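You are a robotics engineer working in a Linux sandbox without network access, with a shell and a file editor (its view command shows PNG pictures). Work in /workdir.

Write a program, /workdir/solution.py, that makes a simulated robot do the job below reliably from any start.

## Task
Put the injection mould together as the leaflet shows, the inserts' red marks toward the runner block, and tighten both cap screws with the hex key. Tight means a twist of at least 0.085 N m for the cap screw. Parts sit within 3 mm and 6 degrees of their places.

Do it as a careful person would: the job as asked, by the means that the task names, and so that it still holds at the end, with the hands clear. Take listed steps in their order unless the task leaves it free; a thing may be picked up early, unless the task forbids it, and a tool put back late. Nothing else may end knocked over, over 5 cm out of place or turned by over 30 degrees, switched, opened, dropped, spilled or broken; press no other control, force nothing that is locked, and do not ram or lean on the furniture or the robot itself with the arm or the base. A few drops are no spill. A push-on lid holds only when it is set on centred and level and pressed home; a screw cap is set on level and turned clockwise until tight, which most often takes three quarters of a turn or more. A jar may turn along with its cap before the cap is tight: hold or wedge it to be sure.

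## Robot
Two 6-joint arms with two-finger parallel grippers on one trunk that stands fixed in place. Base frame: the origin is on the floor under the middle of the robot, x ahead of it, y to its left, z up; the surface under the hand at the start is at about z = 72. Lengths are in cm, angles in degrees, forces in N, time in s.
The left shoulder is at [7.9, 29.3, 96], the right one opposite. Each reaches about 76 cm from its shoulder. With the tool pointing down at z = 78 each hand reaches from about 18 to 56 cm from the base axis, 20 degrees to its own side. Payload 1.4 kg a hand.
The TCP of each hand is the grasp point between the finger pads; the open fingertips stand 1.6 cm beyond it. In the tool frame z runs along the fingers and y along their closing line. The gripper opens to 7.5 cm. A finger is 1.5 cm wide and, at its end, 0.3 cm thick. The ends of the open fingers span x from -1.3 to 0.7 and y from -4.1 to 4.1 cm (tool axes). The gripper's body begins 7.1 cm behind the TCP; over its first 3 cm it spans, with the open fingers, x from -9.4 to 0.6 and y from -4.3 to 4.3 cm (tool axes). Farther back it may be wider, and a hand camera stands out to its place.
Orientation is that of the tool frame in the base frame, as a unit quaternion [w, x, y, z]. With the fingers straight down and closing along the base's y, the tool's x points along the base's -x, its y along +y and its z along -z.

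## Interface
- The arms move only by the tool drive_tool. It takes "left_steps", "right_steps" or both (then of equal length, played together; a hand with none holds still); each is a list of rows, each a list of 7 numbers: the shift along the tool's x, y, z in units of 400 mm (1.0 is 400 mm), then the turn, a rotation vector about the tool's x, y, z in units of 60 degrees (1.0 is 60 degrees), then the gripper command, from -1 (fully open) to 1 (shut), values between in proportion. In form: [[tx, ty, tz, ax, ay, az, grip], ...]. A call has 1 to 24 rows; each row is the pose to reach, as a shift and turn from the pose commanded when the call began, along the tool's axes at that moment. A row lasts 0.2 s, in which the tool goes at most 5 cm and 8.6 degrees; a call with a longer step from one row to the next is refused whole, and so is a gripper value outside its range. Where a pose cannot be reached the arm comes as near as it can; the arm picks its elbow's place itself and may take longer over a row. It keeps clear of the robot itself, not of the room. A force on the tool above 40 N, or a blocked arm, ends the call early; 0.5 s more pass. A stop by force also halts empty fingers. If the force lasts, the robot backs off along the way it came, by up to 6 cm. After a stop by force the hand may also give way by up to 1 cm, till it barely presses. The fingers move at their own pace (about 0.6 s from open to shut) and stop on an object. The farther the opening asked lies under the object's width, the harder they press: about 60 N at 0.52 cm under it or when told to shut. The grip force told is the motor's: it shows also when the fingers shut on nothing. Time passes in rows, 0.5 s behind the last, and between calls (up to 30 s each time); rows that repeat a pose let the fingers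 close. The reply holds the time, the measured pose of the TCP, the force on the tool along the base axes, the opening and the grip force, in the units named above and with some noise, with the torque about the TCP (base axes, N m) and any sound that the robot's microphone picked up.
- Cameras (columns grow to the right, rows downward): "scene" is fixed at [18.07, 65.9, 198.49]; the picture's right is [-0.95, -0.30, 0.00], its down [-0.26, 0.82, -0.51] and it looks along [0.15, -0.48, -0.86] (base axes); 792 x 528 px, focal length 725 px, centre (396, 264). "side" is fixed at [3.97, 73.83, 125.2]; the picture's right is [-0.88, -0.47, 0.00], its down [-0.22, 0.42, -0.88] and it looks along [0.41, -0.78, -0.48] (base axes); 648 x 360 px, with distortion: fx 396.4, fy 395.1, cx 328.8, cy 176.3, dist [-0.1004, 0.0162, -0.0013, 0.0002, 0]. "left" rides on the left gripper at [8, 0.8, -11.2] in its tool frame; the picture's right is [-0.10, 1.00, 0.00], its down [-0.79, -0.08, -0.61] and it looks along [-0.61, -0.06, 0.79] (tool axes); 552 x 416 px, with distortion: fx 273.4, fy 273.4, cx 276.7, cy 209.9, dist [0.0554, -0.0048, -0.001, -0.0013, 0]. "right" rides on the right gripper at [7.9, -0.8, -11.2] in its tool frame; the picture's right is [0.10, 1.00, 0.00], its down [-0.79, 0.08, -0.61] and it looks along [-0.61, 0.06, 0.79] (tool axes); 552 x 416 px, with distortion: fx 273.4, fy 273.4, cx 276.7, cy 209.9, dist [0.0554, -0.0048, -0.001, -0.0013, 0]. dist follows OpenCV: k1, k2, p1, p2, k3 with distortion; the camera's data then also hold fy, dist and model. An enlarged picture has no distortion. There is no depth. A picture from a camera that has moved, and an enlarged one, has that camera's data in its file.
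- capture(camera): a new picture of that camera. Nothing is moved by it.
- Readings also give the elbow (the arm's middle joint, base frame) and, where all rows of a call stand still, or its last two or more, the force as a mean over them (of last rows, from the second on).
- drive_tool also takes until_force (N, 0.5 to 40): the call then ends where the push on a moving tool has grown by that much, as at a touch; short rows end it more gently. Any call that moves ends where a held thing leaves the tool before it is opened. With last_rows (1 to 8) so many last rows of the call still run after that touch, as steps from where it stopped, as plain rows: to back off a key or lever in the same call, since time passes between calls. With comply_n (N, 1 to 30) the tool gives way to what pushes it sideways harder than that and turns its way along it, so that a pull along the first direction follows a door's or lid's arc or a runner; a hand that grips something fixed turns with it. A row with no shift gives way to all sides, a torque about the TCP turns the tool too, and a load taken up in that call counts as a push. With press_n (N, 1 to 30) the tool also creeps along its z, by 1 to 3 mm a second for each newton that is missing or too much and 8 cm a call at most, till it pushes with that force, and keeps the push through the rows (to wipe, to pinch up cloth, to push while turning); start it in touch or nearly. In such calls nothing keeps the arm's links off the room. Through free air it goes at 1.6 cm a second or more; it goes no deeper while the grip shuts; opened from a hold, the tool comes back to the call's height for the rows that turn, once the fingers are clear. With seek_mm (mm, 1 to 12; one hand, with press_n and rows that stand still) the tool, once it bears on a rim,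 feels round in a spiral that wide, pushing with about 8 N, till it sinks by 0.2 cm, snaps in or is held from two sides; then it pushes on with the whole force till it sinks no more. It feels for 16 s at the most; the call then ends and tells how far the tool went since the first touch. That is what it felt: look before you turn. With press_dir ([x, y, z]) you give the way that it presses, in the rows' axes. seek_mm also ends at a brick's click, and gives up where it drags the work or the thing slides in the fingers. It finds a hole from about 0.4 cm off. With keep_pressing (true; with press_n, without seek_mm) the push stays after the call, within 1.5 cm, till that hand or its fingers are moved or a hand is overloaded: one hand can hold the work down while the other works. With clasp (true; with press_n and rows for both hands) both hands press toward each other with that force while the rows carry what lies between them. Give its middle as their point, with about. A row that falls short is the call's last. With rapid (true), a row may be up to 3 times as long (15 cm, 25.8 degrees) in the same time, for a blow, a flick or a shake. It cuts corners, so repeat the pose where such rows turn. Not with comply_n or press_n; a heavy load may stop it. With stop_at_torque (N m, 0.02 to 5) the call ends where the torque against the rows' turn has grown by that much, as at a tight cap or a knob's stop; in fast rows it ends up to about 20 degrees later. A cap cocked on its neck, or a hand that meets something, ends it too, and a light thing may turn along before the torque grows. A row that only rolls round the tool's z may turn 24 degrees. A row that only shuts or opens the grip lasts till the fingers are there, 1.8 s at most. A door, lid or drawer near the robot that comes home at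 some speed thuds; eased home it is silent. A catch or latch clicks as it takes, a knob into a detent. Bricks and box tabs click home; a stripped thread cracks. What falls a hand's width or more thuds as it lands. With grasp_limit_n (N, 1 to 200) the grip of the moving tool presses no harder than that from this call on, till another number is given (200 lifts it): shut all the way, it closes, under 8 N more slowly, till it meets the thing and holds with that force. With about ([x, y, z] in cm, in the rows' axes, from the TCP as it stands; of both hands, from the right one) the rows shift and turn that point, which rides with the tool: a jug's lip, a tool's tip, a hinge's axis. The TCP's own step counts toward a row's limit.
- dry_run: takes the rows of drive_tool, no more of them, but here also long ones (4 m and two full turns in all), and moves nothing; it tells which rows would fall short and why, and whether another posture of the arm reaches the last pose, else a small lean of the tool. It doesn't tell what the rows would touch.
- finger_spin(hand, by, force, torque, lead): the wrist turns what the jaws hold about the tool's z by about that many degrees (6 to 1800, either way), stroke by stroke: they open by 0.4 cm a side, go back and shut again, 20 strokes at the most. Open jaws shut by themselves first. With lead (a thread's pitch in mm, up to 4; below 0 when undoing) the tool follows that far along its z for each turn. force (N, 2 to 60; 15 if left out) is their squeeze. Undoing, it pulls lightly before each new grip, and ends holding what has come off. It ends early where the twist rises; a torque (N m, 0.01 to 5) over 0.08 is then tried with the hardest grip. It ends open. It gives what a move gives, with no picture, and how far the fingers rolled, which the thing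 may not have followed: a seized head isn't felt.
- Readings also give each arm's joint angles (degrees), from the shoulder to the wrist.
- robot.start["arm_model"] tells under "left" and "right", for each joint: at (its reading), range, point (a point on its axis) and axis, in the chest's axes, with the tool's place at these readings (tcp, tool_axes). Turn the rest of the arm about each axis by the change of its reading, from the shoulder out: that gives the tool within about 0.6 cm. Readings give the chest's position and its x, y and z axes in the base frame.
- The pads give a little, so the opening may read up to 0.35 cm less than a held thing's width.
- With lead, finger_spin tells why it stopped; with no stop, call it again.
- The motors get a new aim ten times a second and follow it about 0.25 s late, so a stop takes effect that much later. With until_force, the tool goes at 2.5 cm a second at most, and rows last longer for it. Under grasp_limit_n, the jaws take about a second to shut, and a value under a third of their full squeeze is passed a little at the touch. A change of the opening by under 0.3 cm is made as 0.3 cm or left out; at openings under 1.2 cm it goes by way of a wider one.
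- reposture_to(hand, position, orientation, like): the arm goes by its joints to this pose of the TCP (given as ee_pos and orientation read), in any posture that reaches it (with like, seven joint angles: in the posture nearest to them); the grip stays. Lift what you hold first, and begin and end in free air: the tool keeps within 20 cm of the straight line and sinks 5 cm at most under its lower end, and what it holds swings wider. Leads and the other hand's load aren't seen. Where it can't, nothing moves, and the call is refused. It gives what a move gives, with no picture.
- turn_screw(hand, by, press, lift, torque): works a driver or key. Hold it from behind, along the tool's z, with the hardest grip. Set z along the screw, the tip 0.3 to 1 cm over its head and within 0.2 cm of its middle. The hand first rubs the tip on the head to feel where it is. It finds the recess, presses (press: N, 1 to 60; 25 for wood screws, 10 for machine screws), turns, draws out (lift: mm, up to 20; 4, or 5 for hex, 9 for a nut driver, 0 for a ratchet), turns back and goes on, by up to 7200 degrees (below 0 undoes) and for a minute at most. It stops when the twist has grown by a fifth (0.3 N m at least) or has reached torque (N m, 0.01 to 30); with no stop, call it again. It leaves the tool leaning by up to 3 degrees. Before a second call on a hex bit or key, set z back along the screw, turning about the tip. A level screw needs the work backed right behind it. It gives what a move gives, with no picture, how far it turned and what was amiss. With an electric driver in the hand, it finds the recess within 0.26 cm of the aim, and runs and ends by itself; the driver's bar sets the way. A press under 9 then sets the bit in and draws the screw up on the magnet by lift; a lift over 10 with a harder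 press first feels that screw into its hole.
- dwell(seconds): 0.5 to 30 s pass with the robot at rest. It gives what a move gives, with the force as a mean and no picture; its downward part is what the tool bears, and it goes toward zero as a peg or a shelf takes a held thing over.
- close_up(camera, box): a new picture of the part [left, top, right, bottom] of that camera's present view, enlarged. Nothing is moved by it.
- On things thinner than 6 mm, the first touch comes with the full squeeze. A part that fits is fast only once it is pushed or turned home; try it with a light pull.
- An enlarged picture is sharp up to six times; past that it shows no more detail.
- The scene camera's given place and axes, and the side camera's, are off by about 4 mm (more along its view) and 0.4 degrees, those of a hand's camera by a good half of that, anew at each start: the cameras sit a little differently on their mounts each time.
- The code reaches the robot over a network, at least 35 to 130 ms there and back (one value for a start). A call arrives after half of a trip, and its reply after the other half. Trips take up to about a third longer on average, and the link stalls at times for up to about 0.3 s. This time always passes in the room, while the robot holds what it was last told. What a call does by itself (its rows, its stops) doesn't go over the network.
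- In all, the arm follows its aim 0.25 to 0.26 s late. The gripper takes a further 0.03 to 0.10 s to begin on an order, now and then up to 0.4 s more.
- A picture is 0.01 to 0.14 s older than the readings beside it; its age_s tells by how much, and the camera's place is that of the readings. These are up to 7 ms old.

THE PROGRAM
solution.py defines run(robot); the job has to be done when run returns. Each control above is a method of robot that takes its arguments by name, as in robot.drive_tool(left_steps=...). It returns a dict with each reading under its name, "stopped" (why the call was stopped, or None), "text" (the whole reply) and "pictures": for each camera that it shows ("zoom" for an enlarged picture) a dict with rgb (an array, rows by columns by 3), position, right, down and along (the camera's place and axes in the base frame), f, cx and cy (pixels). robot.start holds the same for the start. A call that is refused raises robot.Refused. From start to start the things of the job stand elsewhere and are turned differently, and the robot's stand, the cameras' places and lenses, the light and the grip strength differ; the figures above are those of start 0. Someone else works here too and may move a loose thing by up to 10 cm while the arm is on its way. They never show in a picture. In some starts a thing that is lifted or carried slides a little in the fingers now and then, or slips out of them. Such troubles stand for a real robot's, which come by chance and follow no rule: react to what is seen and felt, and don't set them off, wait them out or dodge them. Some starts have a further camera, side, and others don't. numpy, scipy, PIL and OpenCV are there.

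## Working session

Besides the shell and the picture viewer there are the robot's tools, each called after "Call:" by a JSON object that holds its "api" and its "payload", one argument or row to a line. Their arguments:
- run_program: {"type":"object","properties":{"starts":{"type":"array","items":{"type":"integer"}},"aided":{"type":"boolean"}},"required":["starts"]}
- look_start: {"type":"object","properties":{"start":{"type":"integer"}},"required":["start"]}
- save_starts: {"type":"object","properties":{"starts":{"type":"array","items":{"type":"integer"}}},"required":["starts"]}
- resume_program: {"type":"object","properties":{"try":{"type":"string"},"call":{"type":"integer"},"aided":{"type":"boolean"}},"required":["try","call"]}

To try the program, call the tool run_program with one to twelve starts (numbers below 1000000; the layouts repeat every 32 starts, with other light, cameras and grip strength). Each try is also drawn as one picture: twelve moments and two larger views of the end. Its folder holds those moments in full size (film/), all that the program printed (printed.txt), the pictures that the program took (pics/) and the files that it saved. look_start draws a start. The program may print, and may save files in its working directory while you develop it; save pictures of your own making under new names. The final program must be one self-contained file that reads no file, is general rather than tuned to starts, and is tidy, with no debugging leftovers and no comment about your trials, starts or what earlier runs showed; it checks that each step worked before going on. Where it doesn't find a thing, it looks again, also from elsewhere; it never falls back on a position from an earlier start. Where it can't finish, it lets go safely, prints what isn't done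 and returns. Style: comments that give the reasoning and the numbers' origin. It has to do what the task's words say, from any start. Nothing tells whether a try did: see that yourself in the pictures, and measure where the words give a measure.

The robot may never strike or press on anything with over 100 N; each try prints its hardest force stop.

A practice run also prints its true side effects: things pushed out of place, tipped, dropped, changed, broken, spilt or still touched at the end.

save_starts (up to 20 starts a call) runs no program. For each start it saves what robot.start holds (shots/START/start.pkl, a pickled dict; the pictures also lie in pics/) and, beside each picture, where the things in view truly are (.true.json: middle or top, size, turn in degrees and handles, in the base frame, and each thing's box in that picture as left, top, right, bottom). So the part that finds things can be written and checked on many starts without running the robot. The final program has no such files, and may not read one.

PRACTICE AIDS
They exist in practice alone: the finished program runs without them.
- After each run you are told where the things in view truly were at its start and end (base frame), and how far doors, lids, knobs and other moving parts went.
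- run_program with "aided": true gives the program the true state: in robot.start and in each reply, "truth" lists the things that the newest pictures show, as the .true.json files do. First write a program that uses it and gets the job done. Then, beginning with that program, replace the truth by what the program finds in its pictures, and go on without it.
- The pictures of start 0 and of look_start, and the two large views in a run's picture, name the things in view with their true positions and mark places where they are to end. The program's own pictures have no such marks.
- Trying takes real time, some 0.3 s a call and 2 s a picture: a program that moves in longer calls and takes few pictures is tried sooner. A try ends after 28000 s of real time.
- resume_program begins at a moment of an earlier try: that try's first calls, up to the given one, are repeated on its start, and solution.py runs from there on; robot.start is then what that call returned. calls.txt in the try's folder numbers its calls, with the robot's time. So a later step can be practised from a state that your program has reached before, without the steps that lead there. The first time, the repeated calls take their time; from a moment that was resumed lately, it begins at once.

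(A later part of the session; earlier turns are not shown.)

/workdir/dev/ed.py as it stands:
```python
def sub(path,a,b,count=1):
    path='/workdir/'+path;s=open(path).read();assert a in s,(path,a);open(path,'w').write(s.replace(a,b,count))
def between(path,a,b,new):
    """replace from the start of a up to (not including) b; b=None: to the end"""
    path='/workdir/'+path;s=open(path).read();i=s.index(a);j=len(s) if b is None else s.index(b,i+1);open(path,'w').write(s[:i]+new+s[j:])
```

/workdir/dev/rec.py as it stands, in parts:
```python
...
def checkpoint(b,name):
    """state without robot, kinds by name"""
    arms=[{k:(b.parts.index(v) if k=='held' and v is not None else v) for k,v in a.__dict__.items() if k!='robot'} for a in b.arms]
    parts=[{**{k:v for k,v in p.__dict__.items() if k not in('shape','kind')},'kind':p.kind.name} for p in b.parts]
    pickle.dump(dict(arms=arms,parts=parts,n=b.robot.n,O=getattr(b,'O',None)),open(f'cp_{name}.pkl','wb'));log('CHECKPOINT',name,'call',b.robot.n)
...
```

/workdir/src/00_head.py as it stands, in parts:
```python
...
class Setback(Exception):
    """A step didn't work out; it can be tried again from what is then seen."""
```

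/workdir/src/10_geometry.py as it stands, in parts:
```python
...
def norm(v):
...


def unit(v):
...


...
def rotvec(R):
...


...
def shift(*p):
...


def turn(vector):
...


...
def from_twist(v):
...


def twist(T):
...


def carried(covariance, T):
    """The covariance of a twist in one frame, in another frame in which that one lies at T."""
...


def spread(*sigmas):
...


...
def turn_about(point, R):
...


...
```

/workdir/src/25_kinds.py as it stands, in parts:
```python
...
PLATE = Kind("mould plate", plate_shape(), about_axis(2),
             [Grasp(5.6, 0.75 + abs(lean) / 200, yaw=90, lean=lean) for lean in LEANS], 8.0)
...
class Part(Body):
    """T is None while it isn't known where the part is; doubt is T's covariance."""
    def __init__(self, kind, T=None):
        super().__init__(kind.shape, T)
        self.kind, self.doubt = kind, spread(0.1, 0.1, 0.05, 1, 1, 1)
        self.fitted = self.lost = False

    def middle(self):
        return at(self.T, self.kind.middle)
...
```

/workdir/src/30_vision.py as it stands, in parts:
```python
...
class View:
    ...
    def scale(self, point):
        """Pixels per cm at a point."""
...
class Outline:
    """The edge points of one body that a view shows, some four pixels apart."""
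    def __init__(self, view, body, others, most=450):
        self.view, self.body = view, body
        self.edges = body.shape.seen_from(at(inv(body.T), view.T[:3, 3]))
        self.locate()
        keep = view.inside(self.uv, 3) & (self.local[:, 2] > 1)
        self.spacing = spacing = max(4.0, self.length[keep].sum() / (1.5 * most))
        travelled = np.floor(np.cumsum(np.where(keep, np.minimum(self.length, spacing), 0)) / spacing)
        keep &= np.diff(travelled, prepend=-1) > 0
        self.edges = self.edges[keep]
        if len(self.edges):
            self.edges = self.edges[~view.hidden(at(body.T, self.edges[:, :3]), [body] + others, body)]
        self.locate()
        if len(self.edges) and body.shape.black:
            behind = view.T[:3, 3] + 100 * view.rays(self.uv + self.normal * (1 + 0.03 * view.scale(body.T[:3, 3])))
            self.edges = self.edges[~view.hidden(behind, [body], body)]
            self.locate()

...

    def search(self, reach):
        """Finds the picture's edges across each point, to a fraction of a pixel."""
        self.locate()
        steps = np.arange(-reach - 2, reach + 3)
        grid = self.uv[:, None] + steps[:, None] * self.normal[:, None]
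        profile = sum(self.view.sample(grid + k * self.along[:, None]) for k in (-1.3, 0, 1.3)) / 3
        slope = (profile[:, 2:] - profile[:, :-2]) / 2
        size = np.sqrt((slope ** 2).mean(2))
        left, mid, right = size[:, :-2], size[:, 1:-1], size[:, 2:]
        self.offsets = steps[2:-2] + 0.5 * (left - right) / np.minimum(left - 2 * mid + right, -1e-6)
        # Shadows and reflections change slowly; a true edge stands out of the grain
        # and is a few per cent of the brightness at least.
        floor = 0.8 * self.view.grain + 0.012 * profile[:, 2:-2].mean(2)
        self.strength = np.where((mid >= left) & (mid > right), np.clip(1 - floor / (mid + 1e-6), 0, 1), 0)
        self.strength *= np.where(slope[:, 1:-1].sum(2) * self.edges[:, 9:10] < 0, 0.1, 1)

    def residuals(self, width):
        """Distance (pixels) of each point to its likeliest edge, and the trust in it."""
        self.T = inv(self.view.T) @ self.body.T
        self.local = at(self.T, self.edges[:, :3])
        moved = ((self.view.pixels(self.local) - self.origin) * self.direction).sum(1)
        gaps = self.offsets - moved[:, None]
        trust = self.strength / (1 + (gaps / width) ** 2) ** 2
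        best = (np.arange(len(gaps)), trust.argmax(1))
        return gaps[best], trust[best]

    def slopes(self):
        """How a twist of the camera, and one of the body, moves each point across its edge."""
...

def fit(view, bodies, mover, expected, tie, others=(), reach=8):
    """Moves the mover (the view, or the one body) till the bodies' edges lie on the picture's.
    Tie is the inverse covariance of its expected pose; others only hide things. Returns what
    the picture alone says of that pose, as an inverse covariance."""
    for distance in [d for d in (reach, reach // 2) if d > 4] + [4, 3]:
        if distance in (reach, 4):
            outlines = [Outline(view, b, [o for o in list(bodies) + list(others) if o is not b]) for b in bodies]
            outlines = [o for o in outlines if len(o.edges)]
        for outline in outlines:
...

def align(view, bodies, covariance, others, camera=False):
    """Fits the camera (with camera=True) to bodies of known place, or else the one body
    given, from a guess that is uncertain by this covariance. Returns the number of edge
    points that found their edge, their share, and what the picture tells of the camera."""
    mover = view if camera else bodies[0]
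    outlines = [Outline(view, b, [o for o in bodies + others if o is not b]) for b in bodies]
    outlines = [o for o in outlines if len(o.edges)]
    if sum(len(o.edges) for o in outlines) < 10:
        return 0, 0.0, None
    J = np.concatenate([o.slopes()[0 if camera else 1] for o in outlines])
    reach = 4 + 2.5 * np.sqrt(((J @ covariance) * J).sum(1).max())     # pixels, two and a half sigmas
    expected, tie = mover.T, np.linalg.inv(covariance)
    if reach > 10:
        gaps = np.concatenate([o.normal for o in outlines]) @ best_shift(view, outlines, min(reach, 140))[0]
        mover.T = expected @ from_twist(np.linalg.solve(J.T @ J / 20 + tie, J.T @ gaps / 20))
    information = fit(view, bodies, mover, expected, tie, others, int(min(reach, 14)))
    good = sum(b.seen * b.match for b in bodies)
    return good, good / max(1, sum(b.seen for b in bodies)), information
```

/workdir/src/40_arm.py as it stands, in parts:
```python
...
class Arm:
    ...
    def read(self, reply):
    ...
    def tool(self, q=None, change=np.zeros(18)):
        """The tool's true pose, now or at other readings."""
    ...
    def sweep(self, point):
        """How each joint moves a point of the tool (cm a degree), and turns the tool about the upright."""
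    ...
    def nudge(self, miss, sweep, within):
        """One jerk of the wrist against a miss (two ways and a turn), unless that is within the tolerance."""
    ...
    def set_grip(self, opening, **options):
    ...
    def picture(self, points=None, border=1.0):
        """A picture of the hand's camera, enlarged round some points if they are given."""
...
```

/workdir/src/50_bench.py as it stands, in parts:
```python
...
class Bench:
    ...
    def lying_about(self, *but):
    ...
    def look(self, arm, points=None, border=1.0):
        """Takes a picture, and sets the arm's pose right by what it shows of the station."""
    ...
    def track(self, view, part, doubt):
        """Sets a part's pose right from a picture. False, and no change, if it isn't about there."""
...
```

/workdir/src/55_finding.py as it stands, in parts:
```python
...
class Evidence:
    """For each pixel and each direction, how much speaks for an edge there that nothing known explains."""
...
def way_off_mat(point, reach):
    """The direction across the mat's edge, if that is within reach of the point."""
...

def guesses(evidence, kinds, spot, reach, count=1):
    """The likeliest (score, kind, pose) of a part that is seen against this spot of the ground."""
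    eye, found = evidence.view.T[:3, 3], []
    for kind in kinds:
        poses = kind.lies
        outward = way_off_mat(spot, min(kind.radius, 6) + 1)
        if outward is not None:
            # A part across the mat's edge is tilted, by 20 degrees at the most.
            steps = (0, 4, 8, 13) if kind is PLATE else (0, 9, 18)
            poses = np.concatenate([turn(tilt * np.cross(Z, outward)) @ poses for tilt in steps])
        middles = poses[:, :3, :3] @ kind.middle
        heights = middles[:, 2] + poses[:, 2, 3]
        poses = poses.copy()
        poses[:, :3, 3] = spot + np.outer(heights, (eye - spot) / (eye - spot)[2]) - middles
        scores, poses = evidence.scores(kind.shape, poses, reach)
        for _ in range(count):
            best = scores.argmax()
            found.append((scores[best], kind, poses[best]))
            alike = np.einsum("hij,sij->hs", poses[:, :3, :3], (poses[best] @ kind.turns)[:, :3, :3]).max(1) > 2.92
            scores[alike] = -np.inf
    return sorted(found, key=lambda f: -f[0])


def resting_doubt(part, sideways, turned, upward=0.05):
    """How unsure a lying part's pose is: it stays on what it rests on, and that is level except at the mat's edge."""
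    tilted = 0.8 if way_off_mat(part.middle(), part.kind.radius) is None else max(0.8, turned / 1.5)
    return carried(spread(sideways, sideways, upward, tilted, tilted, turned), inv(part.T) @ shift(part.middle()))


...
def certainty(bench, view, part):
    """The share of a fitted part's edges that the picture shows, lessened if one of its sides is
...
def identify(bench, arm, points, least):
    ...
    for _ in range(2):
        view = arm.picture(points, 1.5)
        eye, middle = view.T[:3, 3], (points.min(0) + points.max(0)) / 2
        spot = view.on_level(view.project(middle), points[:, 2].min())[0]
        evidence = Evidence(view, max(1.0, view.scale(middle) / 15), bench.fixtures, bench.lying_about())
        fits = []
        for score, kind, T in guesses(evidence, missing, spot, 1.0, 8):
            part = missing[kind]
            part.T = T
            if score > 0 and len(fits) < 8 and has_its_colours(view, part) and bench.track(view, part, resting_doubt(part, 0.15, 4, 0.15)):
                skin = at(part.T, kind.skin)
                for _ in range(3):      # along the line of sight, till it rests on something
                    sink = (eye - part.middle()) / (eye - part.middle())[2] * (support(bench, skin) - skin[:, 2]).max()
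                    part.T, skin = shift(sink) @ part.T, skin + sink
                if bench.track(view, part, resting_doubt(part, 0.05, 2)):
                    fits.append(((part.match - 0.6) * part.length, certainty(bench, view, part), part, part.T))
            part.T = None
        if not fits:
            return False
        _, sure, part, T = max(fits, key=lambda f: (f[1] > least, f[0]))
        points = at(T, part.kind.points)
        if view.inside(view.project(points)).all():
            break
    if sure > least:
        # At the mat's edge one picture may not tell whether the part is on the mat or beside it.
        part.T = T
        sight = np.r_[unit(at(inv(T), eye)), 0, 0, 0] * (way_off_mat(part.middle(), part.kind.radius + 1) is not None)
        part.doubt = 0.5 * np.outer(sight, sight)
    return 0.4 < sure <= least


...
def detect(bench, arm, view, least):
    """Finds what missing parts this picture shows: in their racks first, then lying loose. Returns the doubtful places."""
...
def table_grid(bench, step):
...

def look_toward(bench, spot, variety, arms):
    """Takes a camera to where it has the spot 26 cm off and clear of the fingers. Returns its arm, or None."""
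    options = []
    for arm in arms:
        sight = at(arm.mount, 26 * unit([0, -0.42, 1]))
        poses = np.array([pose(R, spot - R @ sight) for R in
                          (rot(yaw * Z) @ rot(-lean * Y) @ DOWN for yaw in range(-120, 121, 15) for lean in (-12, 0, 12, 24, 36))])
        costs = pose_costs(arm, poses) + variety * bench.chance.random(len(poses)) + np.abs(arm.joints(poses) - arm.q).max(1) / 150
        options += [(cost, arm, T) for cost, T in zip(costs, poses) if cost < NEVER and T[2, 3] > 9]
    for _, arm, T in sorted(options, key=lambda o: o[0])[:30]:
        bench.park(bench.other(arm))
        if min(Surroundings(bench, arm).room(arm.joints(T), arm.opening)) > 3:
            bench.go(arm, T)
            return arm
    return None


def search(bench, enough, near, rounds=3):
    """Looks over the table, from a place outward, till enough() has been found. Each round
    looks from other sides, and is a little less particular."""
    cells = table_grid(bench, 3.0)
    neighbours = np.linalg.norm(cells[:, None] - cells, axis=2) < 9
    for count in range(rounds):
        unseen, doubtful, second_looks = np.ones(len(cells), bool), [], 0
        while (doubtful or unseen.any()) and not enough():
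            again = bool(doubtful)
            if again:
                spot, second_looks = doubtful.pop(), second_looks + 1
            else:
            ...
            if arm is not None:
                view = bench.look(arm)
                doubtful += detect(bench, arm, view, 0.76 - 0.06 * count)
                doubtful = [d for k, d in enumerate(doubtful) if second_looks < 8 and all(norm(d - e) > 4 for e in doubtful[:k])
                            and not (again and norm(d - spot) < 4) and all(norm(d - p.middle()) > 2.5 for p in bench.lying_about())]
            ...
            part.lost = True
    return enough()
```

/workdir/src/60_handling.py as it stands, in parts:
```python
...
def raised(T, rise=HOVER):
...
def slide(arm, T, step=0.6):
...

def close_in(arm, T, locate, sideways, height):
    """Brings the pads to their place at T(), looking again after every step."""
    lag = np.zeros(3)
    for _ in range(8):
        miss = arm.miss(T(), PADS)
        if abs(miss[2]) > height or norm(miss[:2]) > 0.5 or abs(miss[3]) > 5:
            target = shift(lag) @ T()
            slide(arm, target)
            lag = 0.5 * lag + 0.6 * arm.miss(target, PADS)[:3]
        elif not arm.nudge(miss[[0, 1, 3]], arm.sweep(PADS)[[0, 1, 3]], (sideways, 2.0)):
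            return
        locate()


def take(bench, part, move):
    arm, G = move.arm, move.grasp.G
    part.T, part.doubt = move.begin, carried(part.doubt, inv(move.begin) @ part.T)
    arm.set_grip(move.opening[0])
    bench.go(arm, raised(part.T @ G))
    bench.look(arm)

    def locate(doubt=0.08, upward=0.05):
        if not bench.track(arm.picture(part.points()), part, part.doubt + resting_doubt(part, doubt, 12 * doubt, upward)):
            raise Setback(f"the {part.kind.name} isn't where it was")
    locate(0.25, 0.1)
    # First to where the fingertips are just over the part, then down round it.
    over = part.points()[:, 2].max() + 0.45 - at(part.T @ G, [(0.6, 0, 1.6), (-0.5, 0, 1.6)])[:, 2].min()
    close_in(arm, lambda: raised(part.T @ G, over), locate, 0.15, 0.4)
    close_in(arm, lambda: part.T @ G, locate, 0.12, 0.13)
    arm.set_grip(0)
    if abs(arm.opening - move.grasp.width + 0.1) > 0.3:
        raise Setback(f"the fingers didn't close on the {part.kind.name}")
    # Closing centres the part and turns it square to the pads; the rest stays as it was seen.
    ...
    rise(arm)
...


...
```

View /tmp/a.png

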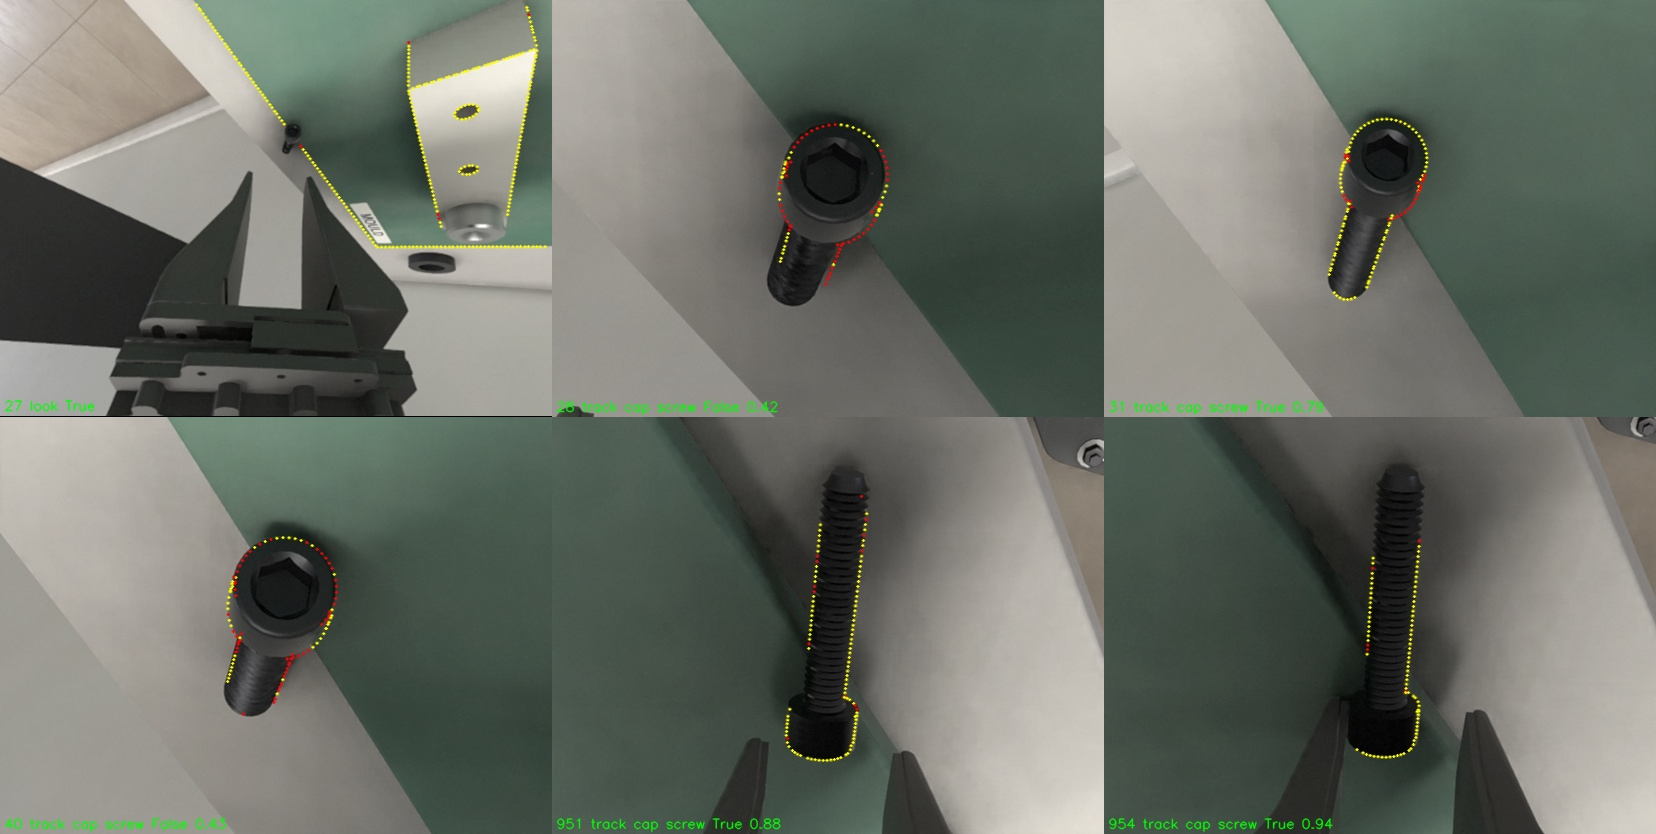

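```bash
cd /workdir && ./p - <<'E'
from ed import *
between('src/30_vision.py',"def fit(","def align(",'''def fit(views, bodies, mover, expected, tie, others=(), reach=8):
    """Moves the mover (the one view, or the one body) till the bodies' edges lie on the pictures'.
    Tie is the inverse covariance of its expected pose; others only hide things. Returns what
    the pictures alone say of that pose, as an inverse covariance."""
    for distance in [d for d in (reach, reach // 2) if d > 4] + [4, 3]:
        if distance in (reach, 4):
            outlines = [Outline(v, b, [o for o in list(bodies) + list(others) if o is not b]) for v in views for b in bodies]
            outlines = [o for o in outlines if len(o.edges)]
        for outline in outlines:
            outline.search(distance)
        for width in np.geomspace(0.7 * distance, max(0.8, 0.25 * distance), 4):
            H, g = np.zeros((6, 6)), -tie @ twist(inv(expected) @ mover.T)
            for outline in outlines:
                gaps, trust = outline.residuals(width)
                J = outline.slopes()[0 if mover is outline.view else 1]
                # Neighbours along an edge err together: each counts as a pixel off.
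                trust = trust / max(1.0, 0.5 * width) ** 2
                # Light and a shape's small errors move all its edges outward or inward alike. That is taken
                # out, or a pin that looks 0.1 mm too thick would seem 2 mm too near.
                share = trust / (trust.sum() + (0.25 + 0.006 * outline.view.scale(outline.body.T[:3, 3])) ** -2)
                outline.swell += share @ (gaps + outline.swell) - outline.swell
                trusted = (J - share @ J).T * trust
                H += trusted @ J
                g += trusted @ (gaps + outline.taken)
            mover.T = mover.T @ from_twist(np.linalg.solve(H + tie, g))
    for body in bodies:
        body.seen, body.match, body.length = 0, 0.0, 0.0
    for outline in outlines:
        gaps, trust = outline.residuals(3.0)
        outline.good = (np.abs(gaps) < 1.3) & (trust > 0.25)
        outline.body.seen, outline.body.match = len(gaps), float(outline.good.mean())
        outline.body.length = len(gaps) * outline.spacing / outline.view.scale(outline.body.T[:3, 3])
    for view in views:
        view.outlines = [o for o in outlines if o.view is view]
    return H


''')
sub('src/30_vision.py',"""                outline.swell += share @ (gaps + outline.swell) - outline.swell
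                trusted = (J - share @ J).T * trust
                H += trusted @ J
                g += trusted @ (gaps + outline.taken)
""","""                gaps = gaps + outline.swell
                outline.swell = share @ gaps
                trusted = (J - share @ J).T * trust
                H += trusted @ J
                g += trusted @ gaps
""")
sub('src/30_vision.py',"        self.view, self.body = view, body\n","        self.view, self.body, self.swell = view, body, 0.0\n")
sub('src/30_vision.py',"        gaps = self.offsets - moved[:, None]\n","        gaps = self.offsets - moved[:, None] - self.swell\n")
sub('src/30_vision.py',"information = fit(view, bodies,","information = fit([view], bodies,")
sub('src/25_kinds.py',"        self.fitted = self.lost = False\n","        self.fitted = self.lost = False\n        self.only_view = None      # the one picture that it was found in, where that leaves its pose in doubt\n")
# finding: second look
between('src/55_finding.py',"def guesses(","def resting_doubt(",'''def ways_to_lie(kind, spot):
    """A part across the mat's edge is tilted, a pin there maybe against it."""
    outward = way_off_mat(spot, min(kind.radius, 6) + 1)
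    if outward is None:
        return kind.lies.copy()
    tilts = (0, 4, 8, 13) if kind is PLATE else (-16, 0, 9, 18, 30) if kind.radius < 2 else (0, 9, 18)
    return np.concatenate([turn(tilt * np.cross(Z, outward)) @ kind.lies for tilt in tilts])


def best_unlike(kind, scores, poses, count):
    """The best-scored poses, no two of them turned alike."""
    found = []
    for _ in range(count):
        best = scores.argmax()
        found.append((scores[best], kind, poses[best]))
        alike = np.einsum("hij,sij->hs", poses[:, :3, :3], (poses[best] @ kind.turns)[:, :3, :3]).max(1) > 2.92
        scores = np.where(alike, -np.inf, scores)
    return found


def guesses(evidence, kinds, spot, reach, count=1):
    """The likeliest (score, kind, pose) of a part that is seen against this spot of the ground."""
    eye, found = evidence.view.T[:3, 3], []
    for kind in kinds:
        poses = ways_to_lie(kind, spot)
        middles = poses[:, :3, :3] @ kind.middle
        poses[:, :3, 3] = spot + np.outer(middles[:, 2] + poses[:, 2, 3], (eye - spot) / (eye - spot)[2]) - middles
        found += best_unlike(kind, *evidence.scores(kind.shape, poses, reach), count)
    return sorted(found, key=lambda f: -f[0])


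''')
between('src/55_finding.py',"        # At the mat's edge one picture","    return 0.4 < sure","""        part.T, part.only_view = T, None
        if way_off_mat(part.middle(), part.kind.radius + 0.7) is not None or part.lost:
            part.only_view = view
""")
sub('src/55_finding.py',"def look_toward(bench, spot, variety, arms):\n    \"\"\"Takes a camera to where it has the spot 26 cm off and clear of the fingers. Returns its arm, or None.\"\"\"",
"def look_toward(bench, spot, variety, arms, unlike=None):\n    \"\"\"Takes a camera to where it has the spot 26 cm off and clear of the fingers, and\n    if possible from another side than the eye `unlike`. Returns its arm, or None.\"\"\"")
sub('src/55_finding.py',"        options += [(cost, arm, T)","""        if unlike is not None:
            costs += 60 * np.maximum(unit((poses @ arm.mount)[:, :3, 3] - spot) @ unit(unlike - spot) - 0.6, 0) ** 2
        options += [(cost, arm, T)""")
sub('src/55_finding.py',"def search(",'''def second_look(bench, part):
    """One picture doesn't tell whether a part is on the mat, beside it or tilted over its edge.
    A second one from another side does. If that shows no such part, it counts as lost."""
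    kind, first, middle = part.kind, part.only_view, part.middle()
    sight = unit(middle - first.T[:3, 3])
    for count in range(3):
        arm = look_toward(bench, middle, 2.5 * count, bench.arms, first.T[:3, 3])
        if arm is None or not bench.look(arm).located:
            continue
        points = np.r_[part.points() + sight, part.points() - sight]
        views, others = [first, arm.picture(points)], bench.lying_about(part)
        evidence = [Evidence(v, max(1.0, v.scale(middle) / 15), bench.fixtures, others) for v in views]
        turned = ways_to_lie(kind, middle)
        turned[:, :3, 3] = middle - turned[:, :3, :3] @ kind.middle
        layers = [shift(depth * sight) @ turned for depth in np.arange(-1.2, 1.3, 0.3)]
        scores = np.concatenate([sum(e.scores(kind.shape, poses, 0.2)[0] for e in evidence) for poses in layers])
        fits = []
        for _, _, T in best_unlike(kind, scores, np.concatenate(layers), 6):
            trial = Part(kind, T)
            tie = np.linalg.inv(carried(spread(0.3, 0.3, 0.3, 6, 6, 6), shift(kind.middle)))
            fit(views, [trial], trial, T, tie, bench.fixtures + others, 14)
            T, sure, worth = trial.T, [], 0
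            for view in views:      # each camera's place is a little off, so each picture is judged by itself
                trial.T, trial.lost = T, part.lost
                seen = bench.track(view, trial, spread(0.05, 0.05, 0.05, 0.3, 0.3, 0.3), part)
                sure.append(certainty(bench, view, trial, part) if seen else 0)
                worth += (trial.match - 0.5) * trial.length
            if min(sure) > 0.6:
                fits.append((worth, T))
        if fits:
            part.T, part.only_view = max(fits, key=lambda f: f[0])[1], None
            return
    part.T, part.only_view, part.lost = None, None, True


def search(''')
# simpler: try the poses on the part itself
sub('src/55_finding.py',"""            trial = Part(kind, T)
            tie = np.linalg.inv(carried(spread(0.3, 0.3, 0.3, 6, 6, 6), shift(kind.middle)))
            fit(views, [trial], trial, T, tie, bench.fixtures + others, 14)
            T, sure, worth = trial.T, [], 0
            for view in views:      # each camera's place is a little off, so each picture is judged by itself
                trial.T, trial.lost = T, part.lost
                seen = bench.track(view, trial, spread(0.05, 0.05, 0.05, 0.3, 0.3, 0.3), part)
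                sure.append(certainty(bench, view, trial, part) if seen else 0)
                worth += (trial.match - 0.5) * trial.length
            if min(sure) > 0.6:
                fits.append((worth, T))
        if fits:
            part.T, part.only_view = max(fits, key=lambda f: f[0])[1], None
            return
""","""            part.T = T
            fit(views, [part], part, T, np.linalg.inv(resting_doubt(part, 0.3, 9, 0.3)), bench.fixtures + others, 14)
            T, sure, worth = part.T, [], 0
            for view in views:      # each camera's place is a little off, so each picture is judged by itself
                seen = bench.track(view, part, spread(0.05, 0.05, 0.05, 0.3, 0.3, 0.3))
                sure.append(certainty(bench, view, part) if seen else 0)
                part.T, worth = T, worth + (part.match - 0.5) * part.length
            if min(sure) > 0.6:
                fits.append((worth, T))
        if fits:
            part.T, part.only_view = max(fits, key=lambda f: f[0])[1], None
            return
""")
sub('src/55_finding.py',"""    sight = unit(middle - first.T[:3, 3])
    for count""","""    sight = unit(middle - first.T[:3, 3])
    points = np.r_[part.points() + sight, part.points() - sight]
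    for count""")
sub('src/55_finding.py',"""        points = np.r_[part.points() + sight, part.points() - sight]
        views, others""","""        views, others""")
sub('src/55_finding.py',"""                view = bench.look(arm)
                doubtful += detect(bench, arm, view, 0.76 - 0.06 * count)
""","""                view = bench.look(arm)
                doubtful += detect(bench, arm, view, 0.76 - 0.06 * count)
""")
sub('src/55_finding.py',"        while (doubtful or unseen.any()) and not enough():\n","        while (doubtful or unseen.any()) and not settled():\n")
sub('src/55_finding.py',"""    cells = table_grid(bench, 3.0)
""","""    def settled():
        if enough():
            for part in bench.lying_about():
                if part.only_view is not None:
                    second_look(bench, part)
        return enough()
    cells = table_grid(bench, 3.0)
""")
sub('src/55_finding.py',"    return enough()\n","    return enough()\n")
s=open('/workdir/src/55_finding.py').read();assert s.endswith("    return enough()\n");open('/workdir/src/55_finding.py','w').write(s[:-len("    return enough()\n")]+"    return settled()\n")
# take: the resting height and tilt stay tied to where they were found
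between('src/60_handling.py',"def close_in(","    # First to where",'''def close_in(arm, T, locate, sideways, height):
    """Brings the pads to their place at T(), looking again after every step."""
    lag, blocked = np.zeros(3), 0
    for _ in range(9):
        miss = arm.miss(T(), PADS)
        if blocked < 2 and (abs(miss[2]) > height or norm(miss[:2]) > 0.5 or abs(miss[3]) > 5):
            target, before = shift(lag) @ T(), arm.tool()[2, 3]
            slide(arm, target)
            lag = np.clip(0.5 * lag + 0.6 * arm.miss(target, PADS)[:3], -0.3, 0.3)
            blocked += miss[2] < -height and arm.tool()[2, 3] > before - 0.04     # a fingertip is on the table
        elif not arm.nudge(miss[[0, 1, 3]], arm.sweep(PADS)[[0, 1, 3]], (sideways, 2.0)):
            break
        locate()
    if norm(arm.miss(T(), PADS)[:3]) > 0.6:
        raise Setback(f"the {arm.name} hand doesn't get to its place")


def take(bench, part, move):
    arm, G = move.arm, move.grasp.G
    part.T = move.begin
    arm.set_grip(move.opening[0])
    bench.go(arm, raised(part.T @ G))
    bench.look(arm)

    def locate(doubt=0.15):
        # Height and tilt are always tied to how the part was found to rest, so that they can't drift.
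        moved = twist(part.T @ shift(part.kind.middle) @ inv(shift(part.middle())) @ shift(part.middle()) @ inv(move.begin @ shift(part.kind.middle)))
        part.T = shift((part.middle() - at(move.begin, part.kind.middle)) * (1, 1, 0)) @ turn_about(at(move.begin, part.kind.middle), rot(moved[5] * Z)) @ move.begin
        if not bench.track(arm.picture(part.points()), part, resting_doubt(part, doubt, 12 * doubt, 0.1)):
            raise Setback(f"the {part.kind.name} isn't where it was")
    locate(0.3)
''')
between('src/60_handling.py',"        moved = twist(part.T @ shift","        if not bench.track(arm.picture(part.points()), part, resting_doubt(part, doubt","""        middle, turned = at(move.begin, part.kind.middle), rotvec(part.T[:3, :3] @ move.begin[:3, :3].T) * Z
        part.T = shift((part.middle() - middle) * (1, 1, 0)) @ turn_about(middle, rot(turned)) @ move.begin
""")
sub('dev/rec.py',"    parts=[{**{k:v for k,v in p.__dict__.items() if k not in('shape','kind')}","    parts=[{**{k:v for k,v in p.__dict__.items() if k not in('shape','kind','only_view')}")
E
sed -n '/^def take/,/^def watch/p' src/60_handling.py
```

```text
def take(bench, part, move):
    arm, G = move.arm, move.grasp.G
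    part.T = move.begin
    arm.set_grip(move.opening[0])
    bench.go(arm, raised(part.T @ G))
    bench.look(arm)

    def locate(doubt=0.15):
        # Height and tilt are always tied to how the part was found to rest, so that they can't drift.
        middle, turned = at(move.begin, part.kind.middle), rotvec(part.T[:3, :3] @ move.begin[:3, :3].T) * Z
        part.T = shift((part.middle() - middle) * (1, 1, 0)) @ turn_about(middle, rot(turned)) @ move.begin
        if not bench.track(arm.picture(part.points()), part, resting_doubt(part, doubt, 12 * doubt, 0.1)):
            raise Setback(f"the {part.kind.name} isn't where it was")
    locate(0.3)
    # First to where the fingertips are just over the part, then down round it.
    over = part.points()[:, 2].max() + 0.45 - at(part.T @ G, [(0.6, 0, 1.6), (-0.5, 0, 1.6)])[:, 2].min()
    close_in(arm, lambda: raised(part.T @ G, over), locate, 0.15, 0.4)
    close_in(arm, lambda: part.T @ G, locate, 0.12, 0.13)
    arm.set_grip(0)
    if abs(arm.opening - move.grasp.width + 0.1) > 0.3:
        raise Setback(f"the fingers didn't close on the {part.kind.name}")
    # Closing centres the part and turns it square to the pads; the rest stays as it was seen.
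    off = twist(inv(shift(PADS)) @ inv(arm.tool()) @ part.T @ G @ shift(PADS)) * (1, 0, 1, 0, 1, 0)
    arm.held, arm.held_width = part, arm.opening
    arm.grasp = arm.gripped = shift(PADS) @ from_twist(off) @ inv(shift(PADS)) @ inv(G)
    rise(arm)
    if not bench.measure_grasp(arm, arm.picture(at(arm.tool() @ arm.grasp, part.kind.points), 0.8)):
        raise Setback(f"the {part.kind.name} isn't held as it should be")


def watch(bench, arm):
```

```bash
cd /workdir && ls && wc -l src/*.py dev/*.py && cat solution.py
```

```text
dev
p
pics
runs
shots
solution.py
src
start0
    12 src/00_head.py
   225 src/10_geometry.py
   150 src/20_shapes.py
   128 src/25_kinds.py
   226 src/30_vision.py
   264 src/40_arm.py
    89 src/45_room.py
    99 src/47_plan.py
   108 src/50_bench.py
   343 src/55_finding.py
   224 src/60_handling.py
    66 src/70_job.py
    22 dev/c1.py
    34 dev/c2.py
    26 dev/c3.py
     9 dev/c4.py
     5 dev/ed.py
    35 dev/exp.py
    17 dev/fk0.py
    51 dev/kin.py
    15 dev/lag.py
    22 dev/lag2.py
    23 dev/lag3.py
    24 dev/lib.py
    15 dev/m1.py
    29 dev/m2.py
    30 dev/m3.py
    27 dev/m4.py
    26 dev/m5.py
    96 dev/par.py
   107 dev/rec.py
     9 dev/sh.py
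    29 dev/t_plan.py
    47 dev/util.py
    20 dev/why.py
  2652 total
import sys; sys.path.insert(0,'/workdir/dev')
import rec;from rec import *
rec.trace('take','fit_in','lay_down','line_up','try_rim','back_off','press_down','let_go','recover','search','watch');from rec import *
def run(robot):
    b=restore(robot,'020_start0','11');out=''
    for p in b.parts:
        if p.fitted:
            g=min([s[1] for s in STEPS if s[0] is p.kind],key=lambda g:norm(g[:3,3]-p.T[:3,3]));log(p.kind.name,p.T[:3,3]-g[:3,3]);p.T=g
    try:
        for k,step in list(enumerate(STEPS))[12:15]:
            t=b.robot.time;log('STEP',k,step[0].name);assemble(b,*step);out+=f' {step[0].name[:4]} {b.robot.time-t:.0f}';checkpoint(b,str(k))
    except Setback as e: out+=f' SETBACK {e}'
    except Exception: out+=crash()
    finally: finish();print(out,EVENTS)
```

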